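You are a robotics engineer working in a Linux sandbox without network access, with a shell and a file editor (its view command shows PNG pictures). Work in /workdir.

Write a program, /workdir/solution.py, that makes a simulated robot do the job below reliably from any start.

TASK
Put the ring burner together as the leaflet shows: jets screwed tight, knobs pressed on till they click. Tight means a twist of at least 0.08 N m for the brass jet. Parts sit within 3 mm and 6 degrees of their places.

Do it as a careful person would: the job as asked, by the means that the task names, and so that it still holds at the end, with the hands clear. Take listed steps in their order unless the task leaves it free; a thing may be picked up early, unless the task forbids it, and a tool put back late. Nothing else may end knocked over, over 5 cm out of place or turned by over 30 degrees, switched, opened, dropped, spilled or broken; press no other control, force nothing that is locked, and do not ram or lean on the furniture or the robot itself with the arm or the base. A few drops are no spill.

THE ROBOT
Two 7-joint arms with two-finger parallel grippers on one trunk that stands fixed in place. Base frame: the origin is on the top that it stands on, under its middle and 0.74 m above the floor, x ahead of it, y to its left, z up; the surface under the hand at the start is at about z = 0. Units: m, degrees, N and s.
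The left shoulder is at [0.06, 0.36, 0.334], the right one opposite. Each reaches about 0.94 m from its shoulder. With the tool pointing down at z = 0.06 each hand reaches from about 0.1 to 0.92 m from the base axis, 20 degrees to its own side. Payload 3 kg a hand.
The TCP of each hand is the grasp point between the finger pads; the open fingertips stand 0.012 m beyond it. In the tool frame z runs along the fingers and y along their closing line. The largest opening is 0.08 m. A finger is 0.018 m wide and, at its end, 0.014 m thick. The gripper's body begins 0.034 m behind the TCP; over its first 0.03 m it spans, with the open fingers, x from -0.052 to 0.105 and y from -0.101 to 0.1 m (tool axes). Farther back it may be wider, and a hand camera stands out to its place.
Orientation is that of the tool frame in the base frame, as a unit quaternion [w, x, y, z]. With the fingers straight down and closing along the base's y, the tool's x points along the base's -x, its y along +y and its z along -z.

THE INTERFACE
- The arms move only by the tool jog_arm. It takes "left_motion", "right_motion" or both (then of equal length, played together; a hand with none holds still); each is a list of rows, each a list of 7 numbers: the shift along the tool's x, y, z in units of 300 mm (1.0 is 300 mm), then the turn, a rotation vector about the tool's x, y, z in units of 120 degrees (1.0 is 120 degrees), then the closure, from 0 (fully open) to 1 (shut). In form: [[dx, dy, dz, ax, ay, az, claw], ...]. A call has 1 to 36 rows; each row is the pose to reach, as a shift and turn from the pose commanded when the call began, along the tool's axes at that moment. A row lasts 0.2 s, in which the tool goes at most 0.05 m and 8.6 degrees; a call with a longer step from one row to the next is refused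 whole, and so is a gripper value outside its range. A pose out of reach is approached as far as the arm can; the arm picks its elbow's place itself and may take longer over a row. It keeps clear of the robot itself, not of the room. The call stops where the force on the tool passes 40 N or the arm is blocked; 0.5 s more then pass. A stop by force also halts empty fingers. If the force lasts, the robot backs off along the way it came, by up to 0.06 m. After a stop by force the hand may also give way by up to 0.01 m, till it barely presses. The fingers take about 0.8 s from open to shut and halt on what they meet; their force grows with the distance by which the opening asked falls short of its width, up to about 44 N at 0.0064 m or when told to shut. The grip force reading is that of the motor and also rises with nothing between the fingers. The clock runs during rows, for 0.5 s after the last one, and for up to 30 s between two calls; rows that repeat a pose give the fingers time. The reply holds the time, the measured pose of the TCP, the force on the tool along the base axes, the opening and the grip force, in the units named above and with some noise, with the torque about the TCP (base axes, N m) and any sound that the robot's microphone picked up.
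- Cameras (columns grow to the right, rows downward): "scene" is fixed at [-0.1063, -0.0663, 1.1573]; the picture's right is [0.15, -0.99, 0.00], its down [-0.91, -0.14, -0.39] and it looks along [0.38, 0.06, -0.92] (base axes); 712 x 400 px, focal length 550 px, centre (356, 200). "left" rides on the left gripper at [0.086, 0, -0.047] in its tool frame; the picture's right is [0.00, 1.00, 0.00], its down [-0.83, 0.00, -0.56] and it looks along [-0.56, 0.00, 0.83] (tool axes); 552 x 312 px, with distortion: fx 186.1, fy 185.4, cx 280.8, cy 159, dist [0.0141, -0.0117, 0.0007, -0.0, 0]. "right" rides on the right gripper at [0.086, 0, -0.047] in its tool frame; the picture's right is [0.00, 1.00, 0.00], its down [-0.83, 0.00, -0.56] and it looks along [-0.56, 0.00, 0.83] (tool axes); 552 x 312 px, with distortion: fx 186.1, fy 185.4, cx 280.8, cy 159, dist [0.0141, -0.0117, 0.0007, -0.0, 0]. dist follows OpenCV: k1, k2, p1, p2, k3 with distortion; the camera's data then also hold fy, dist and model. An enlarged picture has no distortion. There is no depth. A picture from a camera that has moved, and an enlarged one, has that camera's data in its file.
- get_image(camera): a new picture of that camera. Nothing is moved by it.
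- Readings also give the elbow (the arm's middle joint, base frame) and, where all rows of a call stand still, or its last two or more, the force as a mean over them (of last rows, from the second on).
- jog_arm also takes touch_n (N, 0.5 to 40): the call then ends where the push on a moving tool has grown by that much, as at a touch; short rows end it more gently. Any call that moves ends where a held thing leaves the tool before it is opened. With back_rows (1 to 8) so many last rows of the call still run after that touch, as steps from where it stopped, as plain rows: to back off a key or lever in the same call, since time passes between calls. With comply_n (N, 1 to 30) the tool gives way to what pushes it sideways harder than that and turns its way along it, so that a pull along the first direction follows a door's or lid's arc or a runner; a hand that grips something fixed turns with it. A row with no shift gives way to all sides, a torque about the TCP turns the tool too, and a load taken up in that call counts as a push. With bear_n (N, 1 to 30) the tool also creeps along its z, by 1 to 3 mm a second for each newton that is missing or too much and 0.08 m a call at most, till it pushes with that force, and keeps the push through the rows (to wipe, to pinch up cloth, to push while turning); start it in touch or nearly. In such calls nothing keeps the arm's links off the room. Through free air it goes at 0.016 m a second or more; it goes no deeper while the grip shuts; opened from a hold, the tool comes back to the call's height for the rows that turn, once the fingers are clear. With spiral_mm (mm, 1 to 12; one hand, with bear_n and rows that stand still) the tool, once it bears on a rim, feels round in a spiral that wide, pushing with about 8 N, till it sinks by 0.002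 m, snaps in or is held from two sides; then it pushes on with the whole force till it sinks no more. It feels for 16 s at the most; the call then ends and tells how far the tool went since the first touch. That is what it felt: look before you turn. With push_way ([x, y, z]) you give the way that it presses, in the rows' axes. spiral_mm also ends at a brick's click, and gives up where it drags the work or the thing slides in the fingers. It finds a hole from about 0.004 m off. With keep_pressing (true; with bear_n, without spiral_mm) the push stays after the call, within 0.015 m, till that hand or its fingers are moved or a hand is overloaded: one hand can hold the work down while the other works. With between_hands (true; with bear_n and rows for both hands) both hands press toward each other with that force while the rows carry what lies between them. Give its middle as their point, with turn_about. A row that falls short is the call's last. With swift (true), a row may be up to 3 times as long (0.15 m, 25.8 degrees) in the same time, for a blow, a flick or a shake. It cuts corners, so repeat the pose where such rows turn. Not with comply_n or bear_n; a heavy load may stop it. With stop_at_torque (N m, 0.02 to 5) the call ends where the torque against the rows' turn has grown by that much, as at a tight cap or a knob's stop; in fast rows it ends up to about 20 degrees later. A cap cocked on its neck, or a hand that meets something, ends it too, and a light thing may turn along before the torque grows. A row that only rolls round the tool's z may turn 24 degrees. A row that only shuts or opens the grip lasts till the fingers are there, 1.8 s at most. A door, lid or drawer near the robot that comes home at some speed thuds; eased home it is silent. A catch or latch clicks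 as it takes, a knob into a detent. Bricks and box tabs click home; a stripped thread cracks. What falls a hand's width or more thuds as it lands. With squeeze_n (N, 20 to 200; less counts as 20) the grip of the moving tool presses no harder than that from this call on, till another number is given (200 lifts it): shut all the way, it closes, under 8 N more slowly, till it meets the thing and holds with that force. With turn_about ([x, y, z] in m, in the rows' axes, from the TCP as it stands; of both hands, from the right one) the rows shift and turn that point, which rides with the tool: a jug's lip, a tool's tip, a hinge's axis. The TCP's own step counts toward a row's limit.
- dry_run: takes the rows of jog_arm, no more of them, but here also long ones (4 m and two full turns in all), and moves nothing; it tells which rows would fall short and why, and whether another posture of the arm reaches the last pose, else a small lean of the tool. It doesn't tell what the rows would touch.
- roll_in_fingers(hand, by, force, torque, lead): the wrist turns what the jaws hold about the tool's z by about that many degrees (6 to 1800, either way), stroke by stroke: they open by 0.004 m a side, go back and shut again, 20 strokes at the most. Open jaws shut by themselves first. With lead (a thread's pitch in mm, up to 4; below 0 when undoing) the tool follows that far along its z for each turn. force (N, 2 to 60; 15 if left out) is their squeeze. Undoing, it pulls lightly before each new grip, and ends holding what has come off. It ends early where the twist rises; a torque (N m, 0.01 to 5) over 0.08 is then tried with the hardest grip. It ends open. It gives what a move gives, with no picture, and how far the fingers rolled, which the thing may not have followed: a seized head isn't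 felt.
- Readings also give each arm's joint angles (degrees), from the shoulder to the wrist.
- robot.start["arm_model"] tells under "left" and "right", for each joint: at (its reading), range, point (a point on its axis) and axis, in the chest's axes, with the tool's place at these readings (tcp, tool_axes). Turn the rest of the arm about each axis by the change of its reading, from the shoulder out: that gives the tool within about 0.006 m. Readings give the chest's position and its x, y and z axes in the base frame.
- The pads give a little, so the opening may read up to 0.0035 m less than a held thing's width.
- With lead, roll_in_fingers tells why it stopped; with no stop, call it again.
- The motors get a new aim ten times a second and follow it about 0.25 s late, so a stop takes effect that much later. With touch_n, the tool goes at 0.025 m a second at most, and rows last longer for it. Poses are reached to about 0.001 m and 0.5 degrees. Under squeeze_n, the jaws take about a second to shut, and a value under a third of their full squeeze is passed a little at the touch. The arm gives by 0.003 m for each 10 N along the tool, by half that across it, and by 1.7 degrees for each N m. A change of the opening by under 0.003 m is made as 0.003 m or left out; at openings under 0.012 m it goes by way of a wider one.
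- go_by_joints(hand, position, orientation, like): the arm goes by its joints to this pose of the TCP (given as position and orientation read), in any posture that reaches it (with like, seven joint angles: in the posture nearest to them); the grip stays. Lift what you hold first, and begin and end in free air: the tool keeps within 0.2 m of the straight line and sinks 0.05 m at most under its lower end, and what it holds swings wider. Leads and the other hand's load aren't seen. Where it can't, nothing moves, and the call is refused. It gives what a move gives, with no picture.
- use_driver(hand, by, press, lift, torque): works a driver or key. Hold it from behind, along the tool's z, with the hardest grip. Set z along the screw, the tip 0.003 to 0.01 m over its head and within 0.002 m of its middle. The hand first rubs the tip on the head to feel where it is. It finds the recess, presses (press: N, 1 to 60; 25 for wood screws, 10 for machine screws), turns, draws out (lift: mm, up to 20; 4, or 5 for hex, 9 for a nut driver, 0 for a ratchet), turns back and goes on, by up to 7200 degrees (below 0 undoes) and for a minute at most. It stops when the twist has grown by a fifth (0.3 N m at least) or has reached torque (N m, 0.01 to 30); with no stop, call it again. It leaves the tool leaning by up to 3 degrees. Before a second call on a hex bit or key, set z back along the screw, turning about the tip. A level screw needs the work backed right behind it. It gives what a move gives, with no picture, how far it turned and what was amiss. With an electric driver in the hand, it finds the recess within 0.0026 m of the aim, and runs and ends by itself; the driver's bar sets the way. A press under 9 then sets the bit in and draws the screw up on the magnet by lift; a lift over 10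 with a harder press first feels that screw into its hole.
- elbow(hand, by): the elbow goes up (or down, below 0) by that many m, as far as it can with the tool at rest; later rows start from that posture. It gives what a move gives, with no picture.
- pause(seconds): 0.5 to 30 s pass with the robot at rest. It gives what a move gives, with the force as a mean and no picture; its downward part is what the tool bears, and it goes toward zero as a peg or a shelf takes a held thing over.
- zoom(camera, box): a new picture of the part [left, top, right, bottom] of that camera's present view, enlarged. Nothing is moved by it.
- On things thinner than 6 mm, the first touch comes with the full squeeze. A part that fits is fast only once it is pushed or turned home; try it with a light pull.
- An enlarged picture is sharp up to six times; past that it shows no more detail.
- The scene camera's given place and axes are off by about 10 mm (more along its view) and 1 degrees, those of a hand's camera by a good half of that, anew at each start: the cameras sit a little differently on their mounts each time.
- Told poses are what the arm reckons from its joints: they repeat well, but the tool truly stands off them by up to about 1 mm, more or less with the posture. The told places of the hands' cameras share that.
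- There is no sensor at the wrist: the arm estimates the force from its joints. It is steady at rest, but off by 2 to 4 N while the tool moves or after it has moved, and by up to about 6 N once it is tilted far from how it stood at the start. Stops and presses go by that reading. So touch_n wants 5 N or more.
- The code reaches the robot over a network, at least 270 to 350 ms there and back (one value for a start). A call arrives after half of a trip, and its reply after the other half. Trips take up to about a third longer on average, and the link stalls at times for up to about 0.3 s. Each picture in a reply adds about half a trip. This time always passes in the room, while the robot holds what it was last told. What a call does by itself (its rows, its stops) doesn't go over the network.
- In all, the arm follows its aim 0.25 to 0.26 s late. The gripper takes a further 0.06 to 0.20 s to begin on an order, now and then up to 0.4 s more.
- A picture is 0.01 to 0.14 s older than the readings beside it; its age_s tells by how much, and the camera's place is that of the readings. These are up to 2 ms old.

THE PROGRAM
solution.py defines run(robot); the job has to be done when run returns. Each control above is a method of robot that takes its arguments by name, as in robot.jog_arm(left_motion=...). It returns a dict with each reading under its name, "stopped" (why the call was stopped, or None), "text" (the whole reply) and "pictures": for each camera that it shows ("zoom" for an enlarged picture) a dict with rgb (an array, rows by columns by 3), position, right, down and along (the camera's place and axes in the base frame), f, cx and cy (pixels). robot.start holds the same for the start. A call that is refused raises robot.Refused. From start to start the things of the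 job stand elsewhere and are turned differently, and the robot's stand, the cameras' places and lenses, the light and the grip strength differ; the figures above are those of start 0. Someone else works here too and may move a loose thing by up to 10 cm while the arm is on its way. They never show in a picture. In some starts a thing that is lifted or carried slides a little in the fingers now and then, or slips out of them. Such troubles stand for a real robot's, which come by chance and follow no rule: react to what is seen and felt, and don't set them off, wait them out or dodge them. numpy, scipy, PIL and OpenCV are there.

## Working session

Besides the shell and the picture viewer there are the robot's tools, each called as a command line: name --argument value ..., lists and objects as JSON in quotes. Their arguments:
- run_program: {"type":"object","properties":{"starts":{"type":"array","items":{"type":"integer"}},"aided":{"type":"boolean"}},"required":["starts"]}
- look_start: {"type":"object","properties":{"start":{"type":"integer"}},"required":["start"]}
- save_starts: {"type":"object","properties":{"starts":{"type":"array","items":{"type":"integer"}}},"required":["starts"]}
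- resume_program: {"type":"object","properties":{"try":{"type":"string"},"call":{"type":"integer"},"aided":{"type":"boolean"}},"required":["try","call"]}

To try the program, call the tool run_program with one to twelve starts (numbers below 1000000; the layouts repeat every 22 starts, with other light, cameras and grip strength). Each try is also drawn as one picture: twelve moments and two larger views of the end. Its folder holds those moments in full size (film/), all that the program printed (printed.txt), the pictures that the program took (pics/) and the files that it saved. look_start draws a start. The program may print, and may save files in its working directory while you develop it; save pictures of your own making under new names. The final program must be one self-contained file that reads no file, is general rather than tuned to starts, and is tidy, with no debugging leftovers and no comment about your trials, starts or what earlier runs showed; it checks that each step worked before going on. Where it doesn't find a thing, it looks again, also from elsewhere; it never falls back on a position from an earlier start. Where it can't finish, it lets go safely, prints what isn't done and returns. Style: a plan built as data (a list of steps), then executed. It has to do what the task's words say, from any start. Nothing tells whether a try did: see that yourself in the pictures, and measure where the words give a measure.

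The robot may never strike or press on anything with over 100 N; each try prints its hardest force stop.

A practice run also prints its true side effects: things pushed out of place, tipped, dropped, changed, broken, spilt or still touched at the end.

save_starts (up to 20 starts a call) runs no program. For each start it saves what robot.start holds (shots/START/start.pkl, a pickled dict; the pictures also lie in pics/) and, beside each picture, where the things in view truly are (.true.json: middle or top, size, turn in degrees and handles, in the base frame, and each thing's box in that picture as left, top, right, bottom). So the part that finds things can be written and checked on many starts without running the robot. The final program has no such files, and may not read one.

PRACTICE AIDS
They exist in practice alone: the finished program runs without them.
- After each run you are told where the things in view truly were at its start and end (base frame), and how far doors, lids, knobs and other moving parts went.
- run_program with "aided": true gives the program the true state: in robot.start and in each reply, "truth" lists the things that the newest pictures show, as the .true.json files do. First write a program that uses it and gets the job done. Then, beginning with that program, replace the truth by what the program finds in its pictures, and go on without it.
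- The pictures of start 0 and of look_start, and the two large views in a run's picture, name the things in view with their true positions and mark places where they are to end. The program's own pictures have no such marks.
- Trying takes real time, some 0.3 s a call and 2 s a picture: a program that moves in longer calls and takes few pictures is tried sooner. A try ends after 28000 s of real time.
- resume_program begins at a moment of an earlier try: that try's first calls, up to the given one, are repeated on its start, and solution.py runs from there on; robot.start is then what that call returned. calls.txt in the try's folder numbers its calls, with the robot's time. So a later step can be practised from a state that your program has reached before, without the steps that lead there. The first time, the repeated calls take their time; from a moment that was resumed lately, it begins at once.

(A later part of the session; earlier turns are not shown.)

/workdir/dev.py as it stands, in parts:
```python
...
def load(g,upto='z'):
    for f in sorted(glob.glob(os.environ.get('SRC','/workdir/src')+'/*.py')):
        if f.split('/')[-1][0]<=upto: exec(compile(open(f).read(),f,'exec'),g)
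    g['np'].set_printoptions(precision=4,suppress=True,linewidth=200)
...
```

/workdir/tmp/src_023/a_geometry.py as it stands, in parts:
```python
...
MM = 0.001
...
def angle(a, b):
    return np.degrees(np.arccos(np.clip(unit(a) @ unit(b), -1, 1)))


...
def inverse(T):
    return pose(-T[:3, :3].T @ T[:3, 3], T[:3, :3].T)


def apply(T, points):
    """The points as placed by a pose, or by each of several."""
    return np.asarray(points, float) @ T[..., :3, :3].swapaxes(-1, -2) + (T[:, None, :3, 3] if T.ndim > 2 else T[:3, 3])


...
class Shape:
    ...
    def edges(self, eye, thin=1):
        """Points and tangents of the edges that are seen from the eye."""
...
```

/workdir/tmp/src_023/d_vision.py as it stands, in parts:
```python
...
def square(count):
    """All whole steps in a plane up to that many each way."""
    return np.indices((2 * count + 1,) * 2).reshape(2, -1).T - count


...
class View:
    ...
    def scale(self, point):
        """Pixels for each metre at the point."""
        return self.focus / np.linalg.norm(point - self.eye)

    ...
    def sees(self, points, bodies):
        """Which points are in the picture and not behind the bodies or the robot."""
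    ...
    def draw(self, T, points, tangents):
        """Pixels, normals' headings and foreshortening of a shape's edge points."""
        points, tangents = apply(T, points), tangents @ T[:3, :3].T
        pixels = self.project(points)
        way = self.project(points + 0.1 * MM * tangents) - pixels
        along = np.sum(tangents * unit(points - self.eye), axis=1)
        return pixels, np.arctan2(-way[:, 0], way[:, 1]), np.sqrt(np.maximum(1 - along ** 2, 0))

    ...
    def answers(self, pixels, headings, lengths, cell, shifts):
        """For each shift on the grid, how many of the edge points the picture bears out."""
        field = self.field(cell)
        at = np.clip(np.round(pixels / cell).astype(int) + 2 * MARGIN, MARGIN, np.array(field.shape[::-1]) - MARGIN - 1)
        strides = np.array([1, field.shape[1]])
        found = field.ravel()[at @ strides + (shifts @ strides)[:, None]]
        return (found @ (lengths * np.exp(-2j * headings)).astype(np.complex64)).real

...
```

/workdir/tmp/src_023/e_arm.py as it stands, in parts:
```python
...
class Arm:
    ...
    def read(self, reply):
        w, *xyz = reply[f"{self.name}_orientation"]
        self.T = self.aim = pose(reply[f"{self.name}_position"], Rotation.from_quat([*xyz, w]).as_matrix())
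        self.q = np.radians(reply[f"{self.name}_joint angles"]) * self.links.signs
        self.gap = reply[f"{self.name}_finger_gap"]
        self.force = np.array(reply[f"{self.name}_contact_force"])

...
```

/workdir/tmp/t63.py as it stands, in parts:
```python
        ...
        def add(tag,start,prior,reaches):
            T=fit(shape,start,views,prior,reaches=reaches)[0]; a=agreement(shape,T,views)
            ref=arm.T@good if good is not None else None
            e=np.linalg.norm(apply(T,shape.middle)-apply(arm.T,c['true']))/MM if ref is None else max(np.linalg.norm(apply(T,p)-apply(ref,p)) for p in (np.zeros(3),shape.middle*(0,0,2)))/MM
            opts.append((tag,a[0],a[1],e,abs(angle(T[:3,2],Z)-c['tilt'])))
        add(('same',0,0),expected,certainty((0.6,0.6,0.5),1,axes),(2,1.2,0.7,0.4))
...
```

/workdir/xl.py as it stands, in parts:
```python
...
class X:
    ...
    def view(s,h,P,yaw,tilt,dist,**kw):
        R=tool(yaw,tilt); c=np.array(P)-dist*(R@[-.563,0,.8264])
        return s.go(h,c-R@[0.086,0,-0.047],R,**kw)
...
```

```bash
cd /workdir && export OMP_NUM_THREADS=1 OPENBLAS_NUM_THREADS=1 && python - <<'E'
s=open('tmp/t63.py').read()
s=s.replace("opts.append((tag,a[0],a[1],e,abs(angle(T[:3,2],Z)-c['tilt'])))","opts.append((tag,a[0],a[1],e,abs(angle(T[:3,2],Z)-c['tilt']),[stressed(shape,T,v,axes[:,1],k) for k in (0,3,8)]))")
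s=s.replace("RC={}","""def stressed(shape,T,view,way,k):
    points,tangents=shape.edges(apply(inverse(T),view.eye),thin=1); seen=view.sees(apply(T,points),())
    if seen.sum()<6: return 0,1
    cell=max(1,int(round(0.45*MM*view.scale(apply(T,shape.middle))))); pixels,headings,lengths=view.draw(T,points[seen],tangents[seen])
    lengths=lengths*(1+k*(tangents[seen]@T[:3,:3].T@way)**2)
    return view.answers(pixels,headings,lengths,cell,square(1)).max(),lengths.sum()
RC={}""")
open('tmp/t63.py','w').write(s)
E
time (timeout 570 python tmp/t63.py 0 > tmp/o1 2>&1 & timeout 570 python tmp/t63.py 1 > tmp/o2 2>&1; wait; cat tmp/o1 tmp/o2)
cat > tmp/t64.py <<'E'
import pickle,numpy as np,itertools
from collections import Counter
C=pickle.load(open('tmp/heldopts0.pkl','rb'))+pickle.load(open('tmp/heldopts1.pkl','rb'))
def ev(B,k,power=0,show=False):
    bad=Counter()
    for c in C:
        sc=lambda o:max(B.get(o[0][0],0)*o[5][k][0]/o[5][k][1]*(o[5][k][1]/max(c['opts'][0][5][k][1],1))**power,0.15*(o[0][0]=='same'))
        o=max(c['opts'],key=sc)
        if o[3]>3.5:
            bad[('S' if c['kind']=='pan support' else 'o')+c['trial']]+=1
            if show: print(c['run'],c['s'],c['n'],c['kind'],c['trial'],o[0],round(sc(o),2),np.round(o[3:5],1),'best',min(((round(p[3],1),p[0],round(sc(p),2)) for p in c['opts'])))
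    return dict(sorted(bad.items()))
if __name__=='__main__':
  res=[]
  for same,slid,swung,free,k,p in itertools.product((1.1,1.2,1.3,1.45),(1.05,1.12,1.2,1.3),(0,1.05,1.12),(0,1),(0,1,2),(0,0.3,0.5)):
    if slid>same or not(swung or free): continue
    B=dict(same=same,slid=slid,swung=swung,free=free); b=Counter(ev(B,k,p)); res.append((8*(b['Sreal']+b['oreal'])+b['Sslid']+b['oslid']+0.4*(b['Sswung']+b['oswung']),B,k,p,dict(b)))
  for r in sorted(res,key=lambda r:r[0])[:14]: print(r)
E
python tmp/t64.py
```

```text
174
175
(45.4, {'same': 1.45, 'slid': 1.3, 'swung': 1.12, 'free': 1}, 1, 0.3, {'Sreal': 1, 'Sslid': 11, 'Sswung': 6, 'oreal': 3})
(45.4, {'same': 1.45, 'slid': 1.3, 'swung': 1.12, 'free': 1}, 1, 0.5, {'Sreal': 1, 'Sslid': 11, 'Sswung': 6, 'oreal': 3})
(47.0, {'same': 1.2, 'slid': 1.12, 'swung': 1.05, 'free': 1}, 0, 0.3, {'Sreal': 1, 'Sslid': 10, 'Sswung': 10, 'oreal': 3, 'oslid': 1})
(47.0, {'same': 1.45, 'slid': 1.3, 'swung': 1.05, 'free': 1}, 1, 0.3, {'Sreal': 1, 'Sslid': 11, 'Sswung': 10, 'oreal': 3})
(47.0, {'same': 1.45, 'slid': 1.3, 'swung': 1.05, 'free': 1}, 1, 0.5, {'Sreal': 1, 'Sslid': 11, 'Sswung': 10, 'oreal': 3})
(47.4, {'same': 1.45, 'slid': 1.2, 'swung': 1.12, 'free': 1}, 1, 0.5, {'Sreal': 1, 'Sslid': 13, 'Sswung': 6, 'oreal': 3})
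(47.6, {'same': 1.3, 'slid': 1.2, 'swung': 1.12, 'free': 1}, 0, 0.3, {'Sreal': 1, 'Sslid': 12, 'Sswung': 9, 'oreal': 3})
(48.0, {'same': 1.45, 'slid': 1.3, 'swung': 1.12, 'free': 1}, 1, 0, {'Sreal': 1, 'Sslid': 12, 'Sswung': 10, 'oreal': 3})
(48.6, {'same': 1.45, 'slid': 1.2, 'swung': 1.05, 'free': 1}, 1, 0.5, {'Sreal': 1, 'Sslid': 13, 'Sswung': 9, 'oreal': 3})
(48.8, {'same': 1.45, 'slid': 1.3, 'swung': 1.05, 'free': 1}, 1, 0, {'Sreal': 1, 'Sslid': 12, 'Sswung': 12, 'oreal': 3})
(49.0, {'same': 1.2, 'slid': 1.12, 'swung': 0, 'free': 1}, 0, 0.3, {'Sreal': 1, 'Sslid': 10, 'Sswung': 13, 'oreal': 3, 'oslid': 1, 'oswung': 2})
(49.6, {'same': 1.3, 'slid': 1.2, 'swung': 0, 'free': 1}, 1, 0.5, {'Sreal': 1, 'Sslid': 12, 'Sswung': 12, 'oreal': 3, 'oswung': 2})
(49.6, {'same': 1.3, 'slid': 1.2, 'swung': 1.05, 'free': 1}, 0, 0.3, {'Sreal': 1, 'Sslid': 12, 'Sswung': 14, 'oreal': 3})
(50.4, {'same': 1.45, 'slid': 1.2, 'swung': 1.12, 'free': 1}, 1, 0.3, {'Sreal': 1, 'Sslid': 15, 'Sswung': 6, 'oreal': 3, 'oslid': 1})
real	8m14.944s
user	15m56.310s
sys	0m1.305s
```

```bash
cd /workdir && wc -l src/*.py && diff -r src tmp/src_023 && echo same
```

```text
# NOTES (dev only)
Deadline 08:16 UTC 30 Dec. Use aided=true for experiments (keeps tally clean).
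## context 5
Knob click is reported as "heard: snap" (20-30 N); "pop" = pulled off (never pull a snapped knob: lifts the frame). After bear_n the commanded pose stays deep (0.35 mm/N): unload first.
follow_frame/make_sure_of_frame handle a shifted frame. Run 018 = first full aided no-cache run, starts 22..32.
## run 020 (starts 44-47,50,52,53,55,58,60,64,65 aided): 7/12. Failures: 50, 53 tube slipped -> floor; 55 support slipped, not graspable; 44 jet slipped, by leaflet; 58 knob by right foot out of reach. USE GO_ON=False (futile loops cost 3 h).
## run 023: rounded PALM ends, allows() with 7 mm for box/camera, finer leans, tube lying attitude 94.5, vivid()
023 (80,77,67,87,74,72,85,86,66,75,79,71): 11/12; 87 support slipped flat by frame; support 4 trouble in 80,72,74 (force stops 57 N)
   296 src/a_geometry.py
    59 src/b_shapes.py
   122 src/c_kinematics.py
   289 src/d_vision.py
   143 src/e_arm.py
   266 src/f_room.py
   166 src/g_search.py
   309 src/h_moves.py
   504 src/i_job.py
   107 src/j_plan.py
  2261 total
same
```

```bash
cd /workdir && cat src/i_job.py
```

```text
# ---------------------------------------------------------------- doing the job

ATTEMPTS, SEARCHES = 12, 3
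# A part within so many mm of a seat goes first, since a fitted one would be in the hand's way.
CROWDING = 100
# Camera points for each arm, round by round, from which the whole table is looked over.
SURVEYS = [([(0.31, y, 0.38) for y in (0.48, 0.24, 0.0)], [(0.31, y, 0.38) for y in (-0.64, -0.42, -0.2)]),
           ([(0.42, y, 0.36) for y in (0.56, 0.34, 0.12)], [(0.42, y, 0.36) for y in (-0.54, -0.32, -0.1)]),
           ([(0.24, y, 0.36) for y in (0.6, 0.1, -0.14)], [(0.24, y, 0.36) for y in (-0.6, -0.1, 0.14)])]
# Camera points in the frame's axes (mm) from which each camera is calibrated, and what they must take in.
CALIBRATION_EYES = [(-170, 0, 190), (-60, -130, 190), (-60, 130, 190), (60, 0, 210), (-60, 0, 230)]
CALIBRATION_SIGHTS = [(0, -85, 30), (0, 85, 30), (-155, -45, 40), (-155, 45, 40), (15, 0, 30)]


class Job:
    def __init__(self, robot, plan):
        self.room, self.plan = Room(robot), {step.name: step for step in plan}
        self.done = {}
        self.surveys = itertools.cycle(SURVEYS)
        self.latest = None

    def seat(self, step):
        return self.room.frame @ step.seat

    def planner(self, kind, *left_out):
        """A planner for the next step that needs a part of that kind."""
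        step = next(step for step in self.plan.values() if step.kind is kind and step.name not in self.done)
        return Planner(self.room, kind, self.seat(step), self.room.bodies(*left_out))

    # ------------------------------------------------------------ looking

    def sweep(self, arm, eyes):
        views = []
        for eye in eyes:
            try:
                self.room.station(arm, np.array(eye), [(x, eye[1] + y, 0) for x in (0.09, 0.6) for y in (-0.2, 0.2)])
            except Setback as setback:
                print(f"A view is left out: {setback}.")
                continue
            views += [arm.look([(x + a, eye[1] + y + b, BOARD_TOP) for a in (-0.14, 0.14) for b in (-0.12, 0.12)], 0)
                      for x in (0.21, 0.47) for y in (-0.1, 0.1)]
        return views

    def calibrate_cameras(self):
        frames, sights = [], apply(self.room.frame, np.array(CALIBRATION_SIGHTS) * MM)
        for arm in self.room.arms[::-1]:
            views = []
            for eye in CALIBRATION_EYES:
                self.room.station(arm, apply(self.room.frame, np.array(eye) * MM), sights)
                views.append(arm.look(sights, 0))
            frames.append(calibrate(arm, views, self.room.frame))
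        self.room.board = self.room.frame = blend(*frames, [0.5])[0]

    def explain_known(self, views, *sought):
        """Takes all that is known out of the views, but for the sought things."""
        room = self.room
        for view in views:
            spared = np.any([view.covered(thing.kind.shape, thing.T) for thing in sought], axis=0)
            view.explain(LEAFLET, room.board @ ABOVE_ITS_FOOT, list(view.colours), spared)
            for shape, T in view.hand:
                view.explain(shape, T, list(view.colours))
            vivid = view.vivid()
            for shape, T in room.fixtures[1:]:
                view.explain(shape, T, ["grey", "black"], spared | vivid)
            view.explain(BOARD, room.board, (), vivid)
            view.explain(FRAME, room.frame, ["black"])
            view.explain(FITTINGS, room.frame, ["brass"])
        for thing in room.things:
            if thing.T is not None and thing not in sought:
                explain(views, thing.kind, thing.T)

    def follow_frame(self, views):
        """Finds a frame that has been shifted, with all that is fitted to it; tells whether it had been."""
        room, views = self.room, showing(views, FRAME, self.room.frame)[:6]
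        starts = [shifted(room.frame @ mm(R=turn(Z, yaw)), (*step, 0))
                  for yaw in range(-20, 21, 4) for step in 50 * MM * square(2) if np.hypot(*step) < 0.12]
        slid = sorted((slide(FRAME, T, views, 27 * MM) for T in starts if views), key=lambda pair: -pair[1])
        options = [(max(1.25 * agreement(FRAME, room.frame, views)[0], 0.15), room.frame)]
        for T in [room.frame] + [T for T, _ in slid[:4]]:
            T = fit(FRAME, T, views, certainty((5, 5, 0.01), (0.01, 0.01, 3)), reaches=(6, 4, 2.5, 1.5, 0.9, 0.5))[0]
            options.append((agreement(FRAME, T, views)[0], T))
        T = max(options, key=lambda option: option[0])[1]
        if close(T, room.frame, 2.5, 0.8):
            return False
        for thing in self.done.values():
            thing.T = T @ inverse(room.frame) @ thing.T
        room.frame = T
        return True

    def take_stock(self):
        """Looks over the table until the frame and all parts that aren't fitted yet are found."""
        room, views = self.room, []
        missing = Counter(step.kind for step in self.plan.values() if step.name not in self.done)
        for survey in itertools.islice(self.surveys, len(SURVEYS)):
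            fresh = [view for arm, eyes in zip(room.arms, survey) for view in self.sweep(arm, eyes)]
            if room.frame is None:
                room.board = room.frame = find_frame(fresh)
                if room.frame is None:
                    continue
                self.calibrate_cameras()
            elif not views:
                self.follow_frame(fresh)
            if not views:
                room.things = list(self.done.values())
            self.explain_known(fresh)
            views += fresh
            for kind in filter(missing.get, KINDS.values()):
                for T in search(kind, missing[kind], views, apply(room.board, TABLE)[:, :2], room.bodies()):
                    room.things.append(Thing(kind, T))
                    missing[kind] -= 1
                    if self.racked(room.things[-1]) and not self.done:
                        room.holders.append(holder_under(T))
            if not any(missing.values()):
                return

    @staticmethod
    def racked(thing):
        """Whether the part stands in a holder or a socket."""
        return thing.kind.shape is SUPPORT and thing.T[2, 2] > 0.95

    def find(self, arm, thing, border, reach):
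        """Looks for a loose part within so many cells of where it was; tells whether it is there."""
        view = arm.look(apply(thing.T, thing.kind.shape.creases[0]), border * MM)
        shape, bodies = thing.kind.shape, self.room.bodies(thing)
        if self.racked(thing):
            T = fit(shape, thing.T, [view], certainty((1, 1, 0.5), (0.4, 0.4, 1)), bodies)[0]
            if agreement(shape, T, [view], bodies, thing.kind.colour)[0] > 0.3:
                thing.T, holder = T, holder_under(T)
                self.room.holders = [holder if close(old, holder, 15, 180) else old for old in self.room.holders]
                return True
        self.explain_known([view], thing)
        places = apply(thing.T, shape.middle)[:2] + CELL * square(reach)
        for thing.T in search(thing.kind, 1, [view], places, bodies, thing.T):
            return True
        return False

    def spot(self, arm, thing):
        """Finds a loose part afresh: from where the hand is, else from higher up."""
        if self.find(arm, thing, 12, 1) or self.find(arm, thing, 90, 5):
            return
        ground = thing.T[:3, 3] * (1, 1, 0)
        for aside in (-0.05, 0, 0.3), (0.05, 0.06, 0.28), (0.14, -0.05, 0.28):
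            with suppress(Setback):
                self.room.station(arm, ground + aside, ground + np.c_[0.13 * square(1), np.zeros(9)])
                if self.find(arm, thing, 120, 6):
                    return
        thing.T = None
        raise Setback(f"the {thing.kind.name} is not where it was")

    def measure_held(self, arm):
        """Finds how the held part sits in the fingers; it counts as unmoved unless the picture says otherwise."""
        shape, expected, axes = arm.held.kind.shape, arm.T @ arm.held_at, arm.T[:3, :3]
        views = [arm.look(apply(expected, shape.creases[0]), 15 * MM)]
        T = fit(shape, expected, views, certainty((0.6, 0.6, 0.5), 1, axes), reaches=(2, 1.2, 0.7, 0.4))[0]
        options = [(max(1.15 * agreement(shape, T, views)[0], 0.15), T)]
        for slid, swung in itertools.product((0, 6), (0, -15, 15)):
            start = shifted(turned(expected, turn(axes[:, 1], swung), arm.T[:3, 3]), -slid * MM * Z)
            T = fit(shape, start, views, certainty((3, 0.6, 3), (2, 6, 1), axes), reaches=(5, 3, 2, 1.2, 0.7, 0.4))[0]
            options.append((agreement(shape, T, views)[0], T))
        arm.held_at = inverse(arm.T) @ max(options, key=lambda option: option[0])[1]

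    def make_sure_of_frame(self, arm):
        """Looks at the whole frame from higher up, and comes back unless it has been shifted."""
        here = arm.aim
        self.room.rise(arm)
        if self.follow_frame([arm.look(apply(self.room.frame, FRAME.creases[0][::20]), 60 * MM)]):
            raise Setback("the frame has been shifted")
        arm.glide(here, 15 * MM)

    def measure_seat(self, arm, step):
        """Finds the step's seat from close by."""
        room, seat = self.room, self.seat(step)
        views = [arm.look(apply(seat, step.kind.shape.creases[0]), border * MM) for border in (15, 90)]
        load = [(arm.held.kind.shape, arm.T @ arm.held_at)] if arm.held else []
        for play in 1, 0.1:
            frame = fit(FRAME, room.frame, views, certainty((1, 1, play), 0.15 * play), room.bodies(FRAME) + load)[0]
            if abs((frame @ step.seat)[2, 3] - seat[2, 3]) < 2 * MM:
                break
        if agreement(FRAME, frame, views[1:], room.bodies(FRAME) + load)[0] < 0.3:
            self.make_sure_of_frame(arm)
        shifts = []
        for name in filter(self.done.get, step.mates):
            mate, due = self.done[name], frame @ self.plan[name].seat
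            T = fit(mate.kind.shape, pose(due[:3, 3], mate.T[:3, :3]), views, certainty((1, 1, 0.3), 0.2),
                    room.bodies(mate) + load)[0]
            shifts.append(T[:3, 3] - due[:3, 3])
        return shifted(pose((frame @ step.seat)[:3, 3], seat[:3, :3]), np.mean(shifts, axis=0) / 2 if shifts else 0)

    # ------------------------------------------------------------ handling

    def loose(self, kind=None):
        return [thing for thing in self.room.things
                if kind in (None, thing.kind) and not thing.fitted and thing.T is not None]

    def taking(self, things):
        """The best move that takes one of the things on its way to a seat, and that thing."""
        for way in Planner.direct, Planner.indirect:
            options = [(way(self.planner(thing.kind, thing), thing.T), thing) for thing in things]
            if any(move for move, _ in options):
                return min(options, key=lambda option: option[0].cost if option[0] else np.inf)
        return None, None

    def in_the_way(self, things):
        """A loose part that can be taken, and without which one of the things could."""
        for thing in things:
            others = sorted(self.loose(), key=lambda other: clearance(apply(thing.T, thing.kind.shape.skin()),
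                                                                      [(other.kind.shape, other.T)]))
            for other in [other for other in others if other not in things][:3]:
                planner = self.planner(thing.kind, thing, other)
                if (planner.direct(thing.T) or planner.indirect(thing.T)) and self.taking([other])[0]:
                    return other
        return None

    def choose(self, step):
        """The part to take next for the step, and the move that takes it."""
        if any(thing.T is None for thing in self.room.things) or not self.loose(step.kind):
            self.take_stock()
        things = self.loose(step.kind)
        if not things:
            raise Loss(f"no {step.kind.name} was found")
        things = [thing for thing in things if self.off_seat(step, thing.T)[0] < 25] or things
        crowding = [thing for thing in things if self.off_seat(step, thing.T)[0] < CROWDING]
        move, thing = self.taking(crowding)
        if move is None:
            move, thing = self.taking([thing for thing in things if thing not in crowding])
        if move is None and (other := self.in_the_way(things)):
            move, thing = self.taking([other])
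        if move is None:
            things[0].T = None
            self.room.shunned.clear()
            raise Cramp(f"the fingers can't get at a {step.kind.name}")
        return move, thing

    def off_seat(self, step, T):
        """How many mm a part at T is beside its seat and over it."""
        way = (T[:3, 3] - self.seat(step)[:3, 3]) / MM
        return np.hypot(*way[:2]), way[2]

    def approach(self, move):
        self.latest = move
        if not close(move.arm.T, move.hover, 15, 12):
            self.room.travel(move.arm, move.q, None if move.arm.held else move.gap)

    def followed(self, move, thing, before):
        """The move taken along with a part that is seen close to where it was thought to be, or None."""
        middle = apply(before, thing.kind.shape.middle)
        R = swing(before[:3, 2], thing.T[:3, 2]) if thing.kind.turns == ALL_ROUND else thing.T[:3, :3] @ before[:3, :3].T
        final = shifted(turned(move.final, R, middle), apply(thing.T, thing.kind.shape.middle) - middle)
        margins = eased(PICK_SEEN, self.room.daring)
        clear = np.isfinite(hand_costs(final[None], move.gap, self.room.bodies(thing), margins=margins)[0])
        return nudged(move, final) if clear and self.room.allows(final) else None

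    def pick(self, step):
        """Closes a hand on the handiest part for the step, and gives its arm."""
        move, thing = self.choose(step)
        for _ in range(6):
            before = thing.T
            self.approach(move)
            self.spot(move.arm, thing)
            if followed := self.followed(move, thing, before):
                self.approach(followed)
                self.grasp(followed, thing)
                return move.arm
            move = self.taking([thing])[0]
            if move is None:
                raise Cramp(f"the fingers can't get at that {thing.kind.name}")
        raise Setback(f"the {thing.kind.name} is not seen the same way twice")

    def grasp(self, move, thing):
        arm = move.arm
        if abs(arm.gap - move.gap) > 2 * MM:
            arm.set_gap(move.gap)
        arm.glide(move.hover)
        if not arm.can_reach(move.final):
            raise Shortfall(f"the {arm.name} arm can't reach the {thing.kind.name}")
        arrived = arm.creep(move.final) or arm.creep(move.final)
        if arrived:
            arm.set_gap(0)
        excess = np.clip(move.gap - move.width - 7 * MM, 2.5 * MM, 8 * MM)
        if not arrived or not move.width - 5 * MM < arm.gap < move.width + excess:
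            arm.set_gap(move.gap)
            arm.glide(move.hover, 10 * MM)
            raise Setback(f"the fingers did not get round the {thing.kind.name}")
        miss = apply(inverse(move.final), arm.T[:3, 3]) * (1, 0, 1)
        arm.held, arm.held_at, arm.held_width = thing, shifted(move.held_at, -miss), move.width
        thing.T = None

    def lift(self, arm):
        arm.glide(shifted(arm.aim, 35 * MM * Z), 10 * MM)
        self.room.rise(arm)

    def let_go(self, arm, gap):
        """Opens the fingers and draws the hand back."""
        thing, arm.held = arm.held, None
        thing.T = arm.T @ arm.held_at
        arm.set_gap(gap)
        clear = shifted(arm.T, -22 * MM * arm.T[:3, 2])
        arm.jog(between(arm.aim, clear, 6 * MM))
        with suppress(Shortfall):
            arm.glide(shifted(clear, max(40, thing.kind.entry - thing.kind.stop + 10) * MM * Z), 15 * MM)

    def set_down(self, arm, anyhow=True):
        """Puts the held part on a free spot, upright if it can, and looks how it has come to rest."""
        thing, skin = arm.held, arm.held.kind.shape.skin()
        self.measure_held(arm)
        move, aim = self.planner(thing.kind).parking(arm, anyhow)
        if move is None:
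            raise Setback(f"there is no place to set the {thing.kind.name} down")
        self.approach(move)
        floor = apply(move.final @ move.held_at, skin)[:, 2].min()
        self.measure_held(arm)
        final = shifted(move.final, (floor - apply(move.final @ arm.held_at, skin)[:, 2].min()) * Z)
        if arm.creep(shifted(final, 3 * MM * Z)):
            arm.creep(shifted(final, -0.3 * MM * Z), MM)
        self.let_go(arm, move.gap)
        thing.T = come_to_rest(thing.kind, thing.T, aim)
        self.spot(arm, thing)

    def seating(self, arm):
        return self.planner(arm.held.kind).seating(arm, arm.q, arm.held_at, arm.held_width, SEAT_HELD)

    def bring(self, arm, step):
        """Carries the held part to just over its seat; gives the move that seats it, or None where none does."""
        move = self.seating(arm)
        for _ in range(4):
            if move is None:
                return None
            self.approach(move)
            self.measure_held(arm)
            move = nudged(move, move.final @ move.held_at @ inverse(arm.held_at))
            if move and np.isfinite(seating_costs(step.kind, move.final[None], move.gap, self.room.bodies(), SEAT_SEEN)[0]):
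                correction = self.measure_seat(arm, step)[:3, 3] - self.seat(step)[:3, 3]
                move = move._replace(final=shifted(move.final, correction))
                arm.glide(shifted(move.hover, correction))
                if not arm.can_reach(move.final):
                    raise Shortfall(f"the {arm.name} arm can't reach the seat of the {step.name}")
                above = shifted(move.final, (step.kind.entry + 3) * MM * Z)
                arm.glide(above, 8 * MM)
                arm.trim(above)
                return move
            move = self.seating(arm)
        raise Setback(f"the {step.kind.name} does not keep still in the fingers")

    # ------------------------------------------------------------ fastening

    @staticmethod
    def short_of(arm, move):
        return (arm.T[2, 3] - move.final[2, 3]) / MM

    def lower(self, arm, step, move, depth):
        """Lowers the held part until it rests at most so many mm over its seat, feeling for the way in if need be."""
        for options in {}, {}, {"spiral_mm": 3}, {"spiral_mm": 5}:
            arm.bear(10, 1 if options else 1.2 + max(self.short_of(arm, move), 0) / 12, **options)
            if self.short_of(arm, move) <= depth:
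                return
        raise Setback(f"the {step.name} stays {self.short_of(arm, move):.0f} mm over its seat")

    def set_in(self, arm, step, move):
        self.lower(arm, step, move, step.kind.stop + 2)
        self.let_go(arm, move.gap)

    def slip_over(self, arm, step, move):
        end = shifted(move.final, step.kind.stop * MM * Z)
        arm.creep(shifted(move.final, (step.kind.entry - 12) * MM * Z), 2 * MM)
        if self.short_of(arm, move) > step.kind.entry - 10 or not arm.creep(end):
            self.lower(arm, step, move, step.kind.stop + 8)
        self.let_go(arm, move.gap)

    def screw(self, arm, step, move):
        self.lower(arm, step, move, 6.8)
        thing, tight = arm.held, False
        thing.T, arm.held = self.room.frame @ step.seat, None
        for _ in range(3):
            if not tight:
                reply = arm.call("roll_in_fingers", hand=arm.name, by=1800, force=15, torque=0.12, lead=1.0)
                tight = "rose to the torque" in reply["text"]
        arm.held = thing
        self.let_go(arm, max(arm.gap, move.gap))
        if not tight:
            raise Setback(f"the {step.name} did not come tight")

    def press(self, arm, step, move):
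        """Presses harder and harder until the part clicks, yielding to what pushes the hand sideways."""
        thing, yielded = arm.held, np.zeros(3)
        self.lower(arm, step, move, 7.5)
        for force in 20, 30, 30:
            if not thing.clicked:
                aside = SIDEWAYS_GIVE * arm.force * (1, 1, 0)
                arm.bear(force, 2, aside)
                yielded += aside
        if not thing.clicked:
            arm.jog(between(arm.aim, shifted(arm.aim, -5 * MM * Z), 0.5 * MM))
        arm.bear(6, 2, -yielded)
        self.let_go(arm, move.gap)
        if not thing.clicked:
            raise Setback(f"the {step.name} did not click")

    def sits(self, step, thing, seat, views):
        """Whether the views show the part on its seat; it counts as seated unless it clearly looks otherwise."""
        shape, bodies = step.kind.shape, self.room.bodies(thing)
        seated = pose(seat[:3, 3], swing(thing.T[:3, 2], seat[:3, 2]) @ thing.T[:3, :3])
        T = fit(shape, seated, views, certainty((0.5, 0.5, 0.2), (0.5, 0.5, 2)), bodies)[0]
        options = [(1.3 * agreement(shape, T, views, bodies)[0], T)]
        for height in np.arange(0, step.kind.entry + 4, 5):
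            T = fit(shape, shifted(seated, height * MM * Z), views, certainty((0.7, 0.7, 3), 3), bodies)[0]
            options.append((agreement(shape, T, views, bodies)[0], T))
        share, thing.T = max(options, key=lambda option: option[0])
        miss = (thing.T[:3, 3] - seat[:3, 3]) / MM
        return share > 0.28 and np.hypot(*miss[:2]) < 4.5 and miss[2] < 2.8 and angle(thing.T[:3, 2], Z) < 5

    def check(self, arm, step, thing):
        """Looks whether the part sits on its seat, in doubt also from elsewhere."""
        seat, views = self.measure_seat(arm, step), []
        points = apply(seat, step.kind.shape.creases[0])
        for aside in None, (-0.13, 0, 0.17), (0, -0.13 * np.sign(seat[1, 3]), 0.17):
            if aside:
                self.room.station(arm, seat[:3, 3] + aside, points[::20])
            views.append(arm.look(points, 15 * MM))
            if self.sits(step, thing, seat, views[-2:]):
                thing.fitted, self.done[step.name] = True, thing
                return
        raise Setback(f"the {step.name} does not sit right")

    # ------------------------------------------------------------ one step

    def holding(self):
        return next((arm for arm in self.room.arms if arm.held), None)

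    def begun(self, arm, step):
        """The move that goes on with a part which was taken where it already sits in its mates, or None."""
        T = arm.T @ arm.held_at
        beside, over = self.off_seat(step, T)
        if arm.held.kind is step.kind and beside < 5 and over < step.kind.entry and angle(T[:3, 2], Z) < 5:
            return self.latest._replace(final=shifted(arm.T, -over * MM * Z))
        return None

    def fit_part(self, step):
        for _ in range(6):
            arm, move = self.holding(), None
            if arm is None:
                arm = self.pick(step)
                if not (move := self.begun(arm, step)):
                    self.lift(arm)
            thing = arm.held
            if thing.kind is step.kind and (move := move or self.bring(arm, step)):
                step.fasten(self, arm, step, move)
                return self.check(arm, step, thing)
            self.set_down(arm)
        raise Setback(f"the {step.kind.name} can't be got into a grip that seats it")

    def shun(self, setback):
        """Makes the latest move less welcome, and tight grips more so where no other is left."""
        if isinstance(setback, Cramp):
            self.room.daring = min(self.room.daring + 1.5, 3)
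        if self.latest:
            self.room.shunned.append((self.latest, FELL_SHORT if isinstance(setback, Shortfall) else WENT_WRONG))
        self.latest = None

    def lay_off(self, arm):
        """Lowers whatever is between the fingers until it touches, and lets it go."""
        arm.held = None
        arm.creep(shifted(arm.T, -arm.T[2, 3] * Z), 10 * MM)
        arm.set_gap(arm.gap + 12 * MM)
        arm.creep(shifted(arm.T, 80 * MM * Z))

    def free_fingers(self):
        """Lays off a part that has slipped and that the fingers have caught again in some unknown way."""
        for arm in self.room.arms:
            if arm.closure == 1 and not arm.held:
                arm.set_gap(0)
                if arm.gap > 3 * MM:
                    self.lay_off(arm)

    def carry_out(self, step):
        self.room.shunned, self.room.daring, losses = [], 0, 0
        for attempt in range(ATTEMPTS):
            try:
                self.free_fingers()
                if self.holding() and attempt % 3 == 2:
                    self.room.rise(self.holding())
                    self.set_down(self.holding(), anyhow=False)
                self.fit_part(step)
                return print(f"The {step.name} is in place.")
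            except Setback as setback:
                print(f"The {step.name} needs another go: {setback}.")
                self.shun(setback)
                if (losses := losses + isinstance(setback, Loss)) == SEARCHES:
                    break
        raise Setback(f"the {step.name} could not be fitted")

    def withdraw(self):
        """Puts down whatever is still held and takes the hands up."""
        for put_down in self.set_down, self.set_down, self.set_down, self.lay_off:
            try:
                self.free_fingers()
                for arm in self.room.arms:
                    if arm.held:
                        self.room.rise(arm)
                        put_down(arm)
                    self.room.rise(arm)
                return
            except Setback as setback:
                print(f"Withdrawing needs another go: {setback}.")
                self.shun(setback)
```

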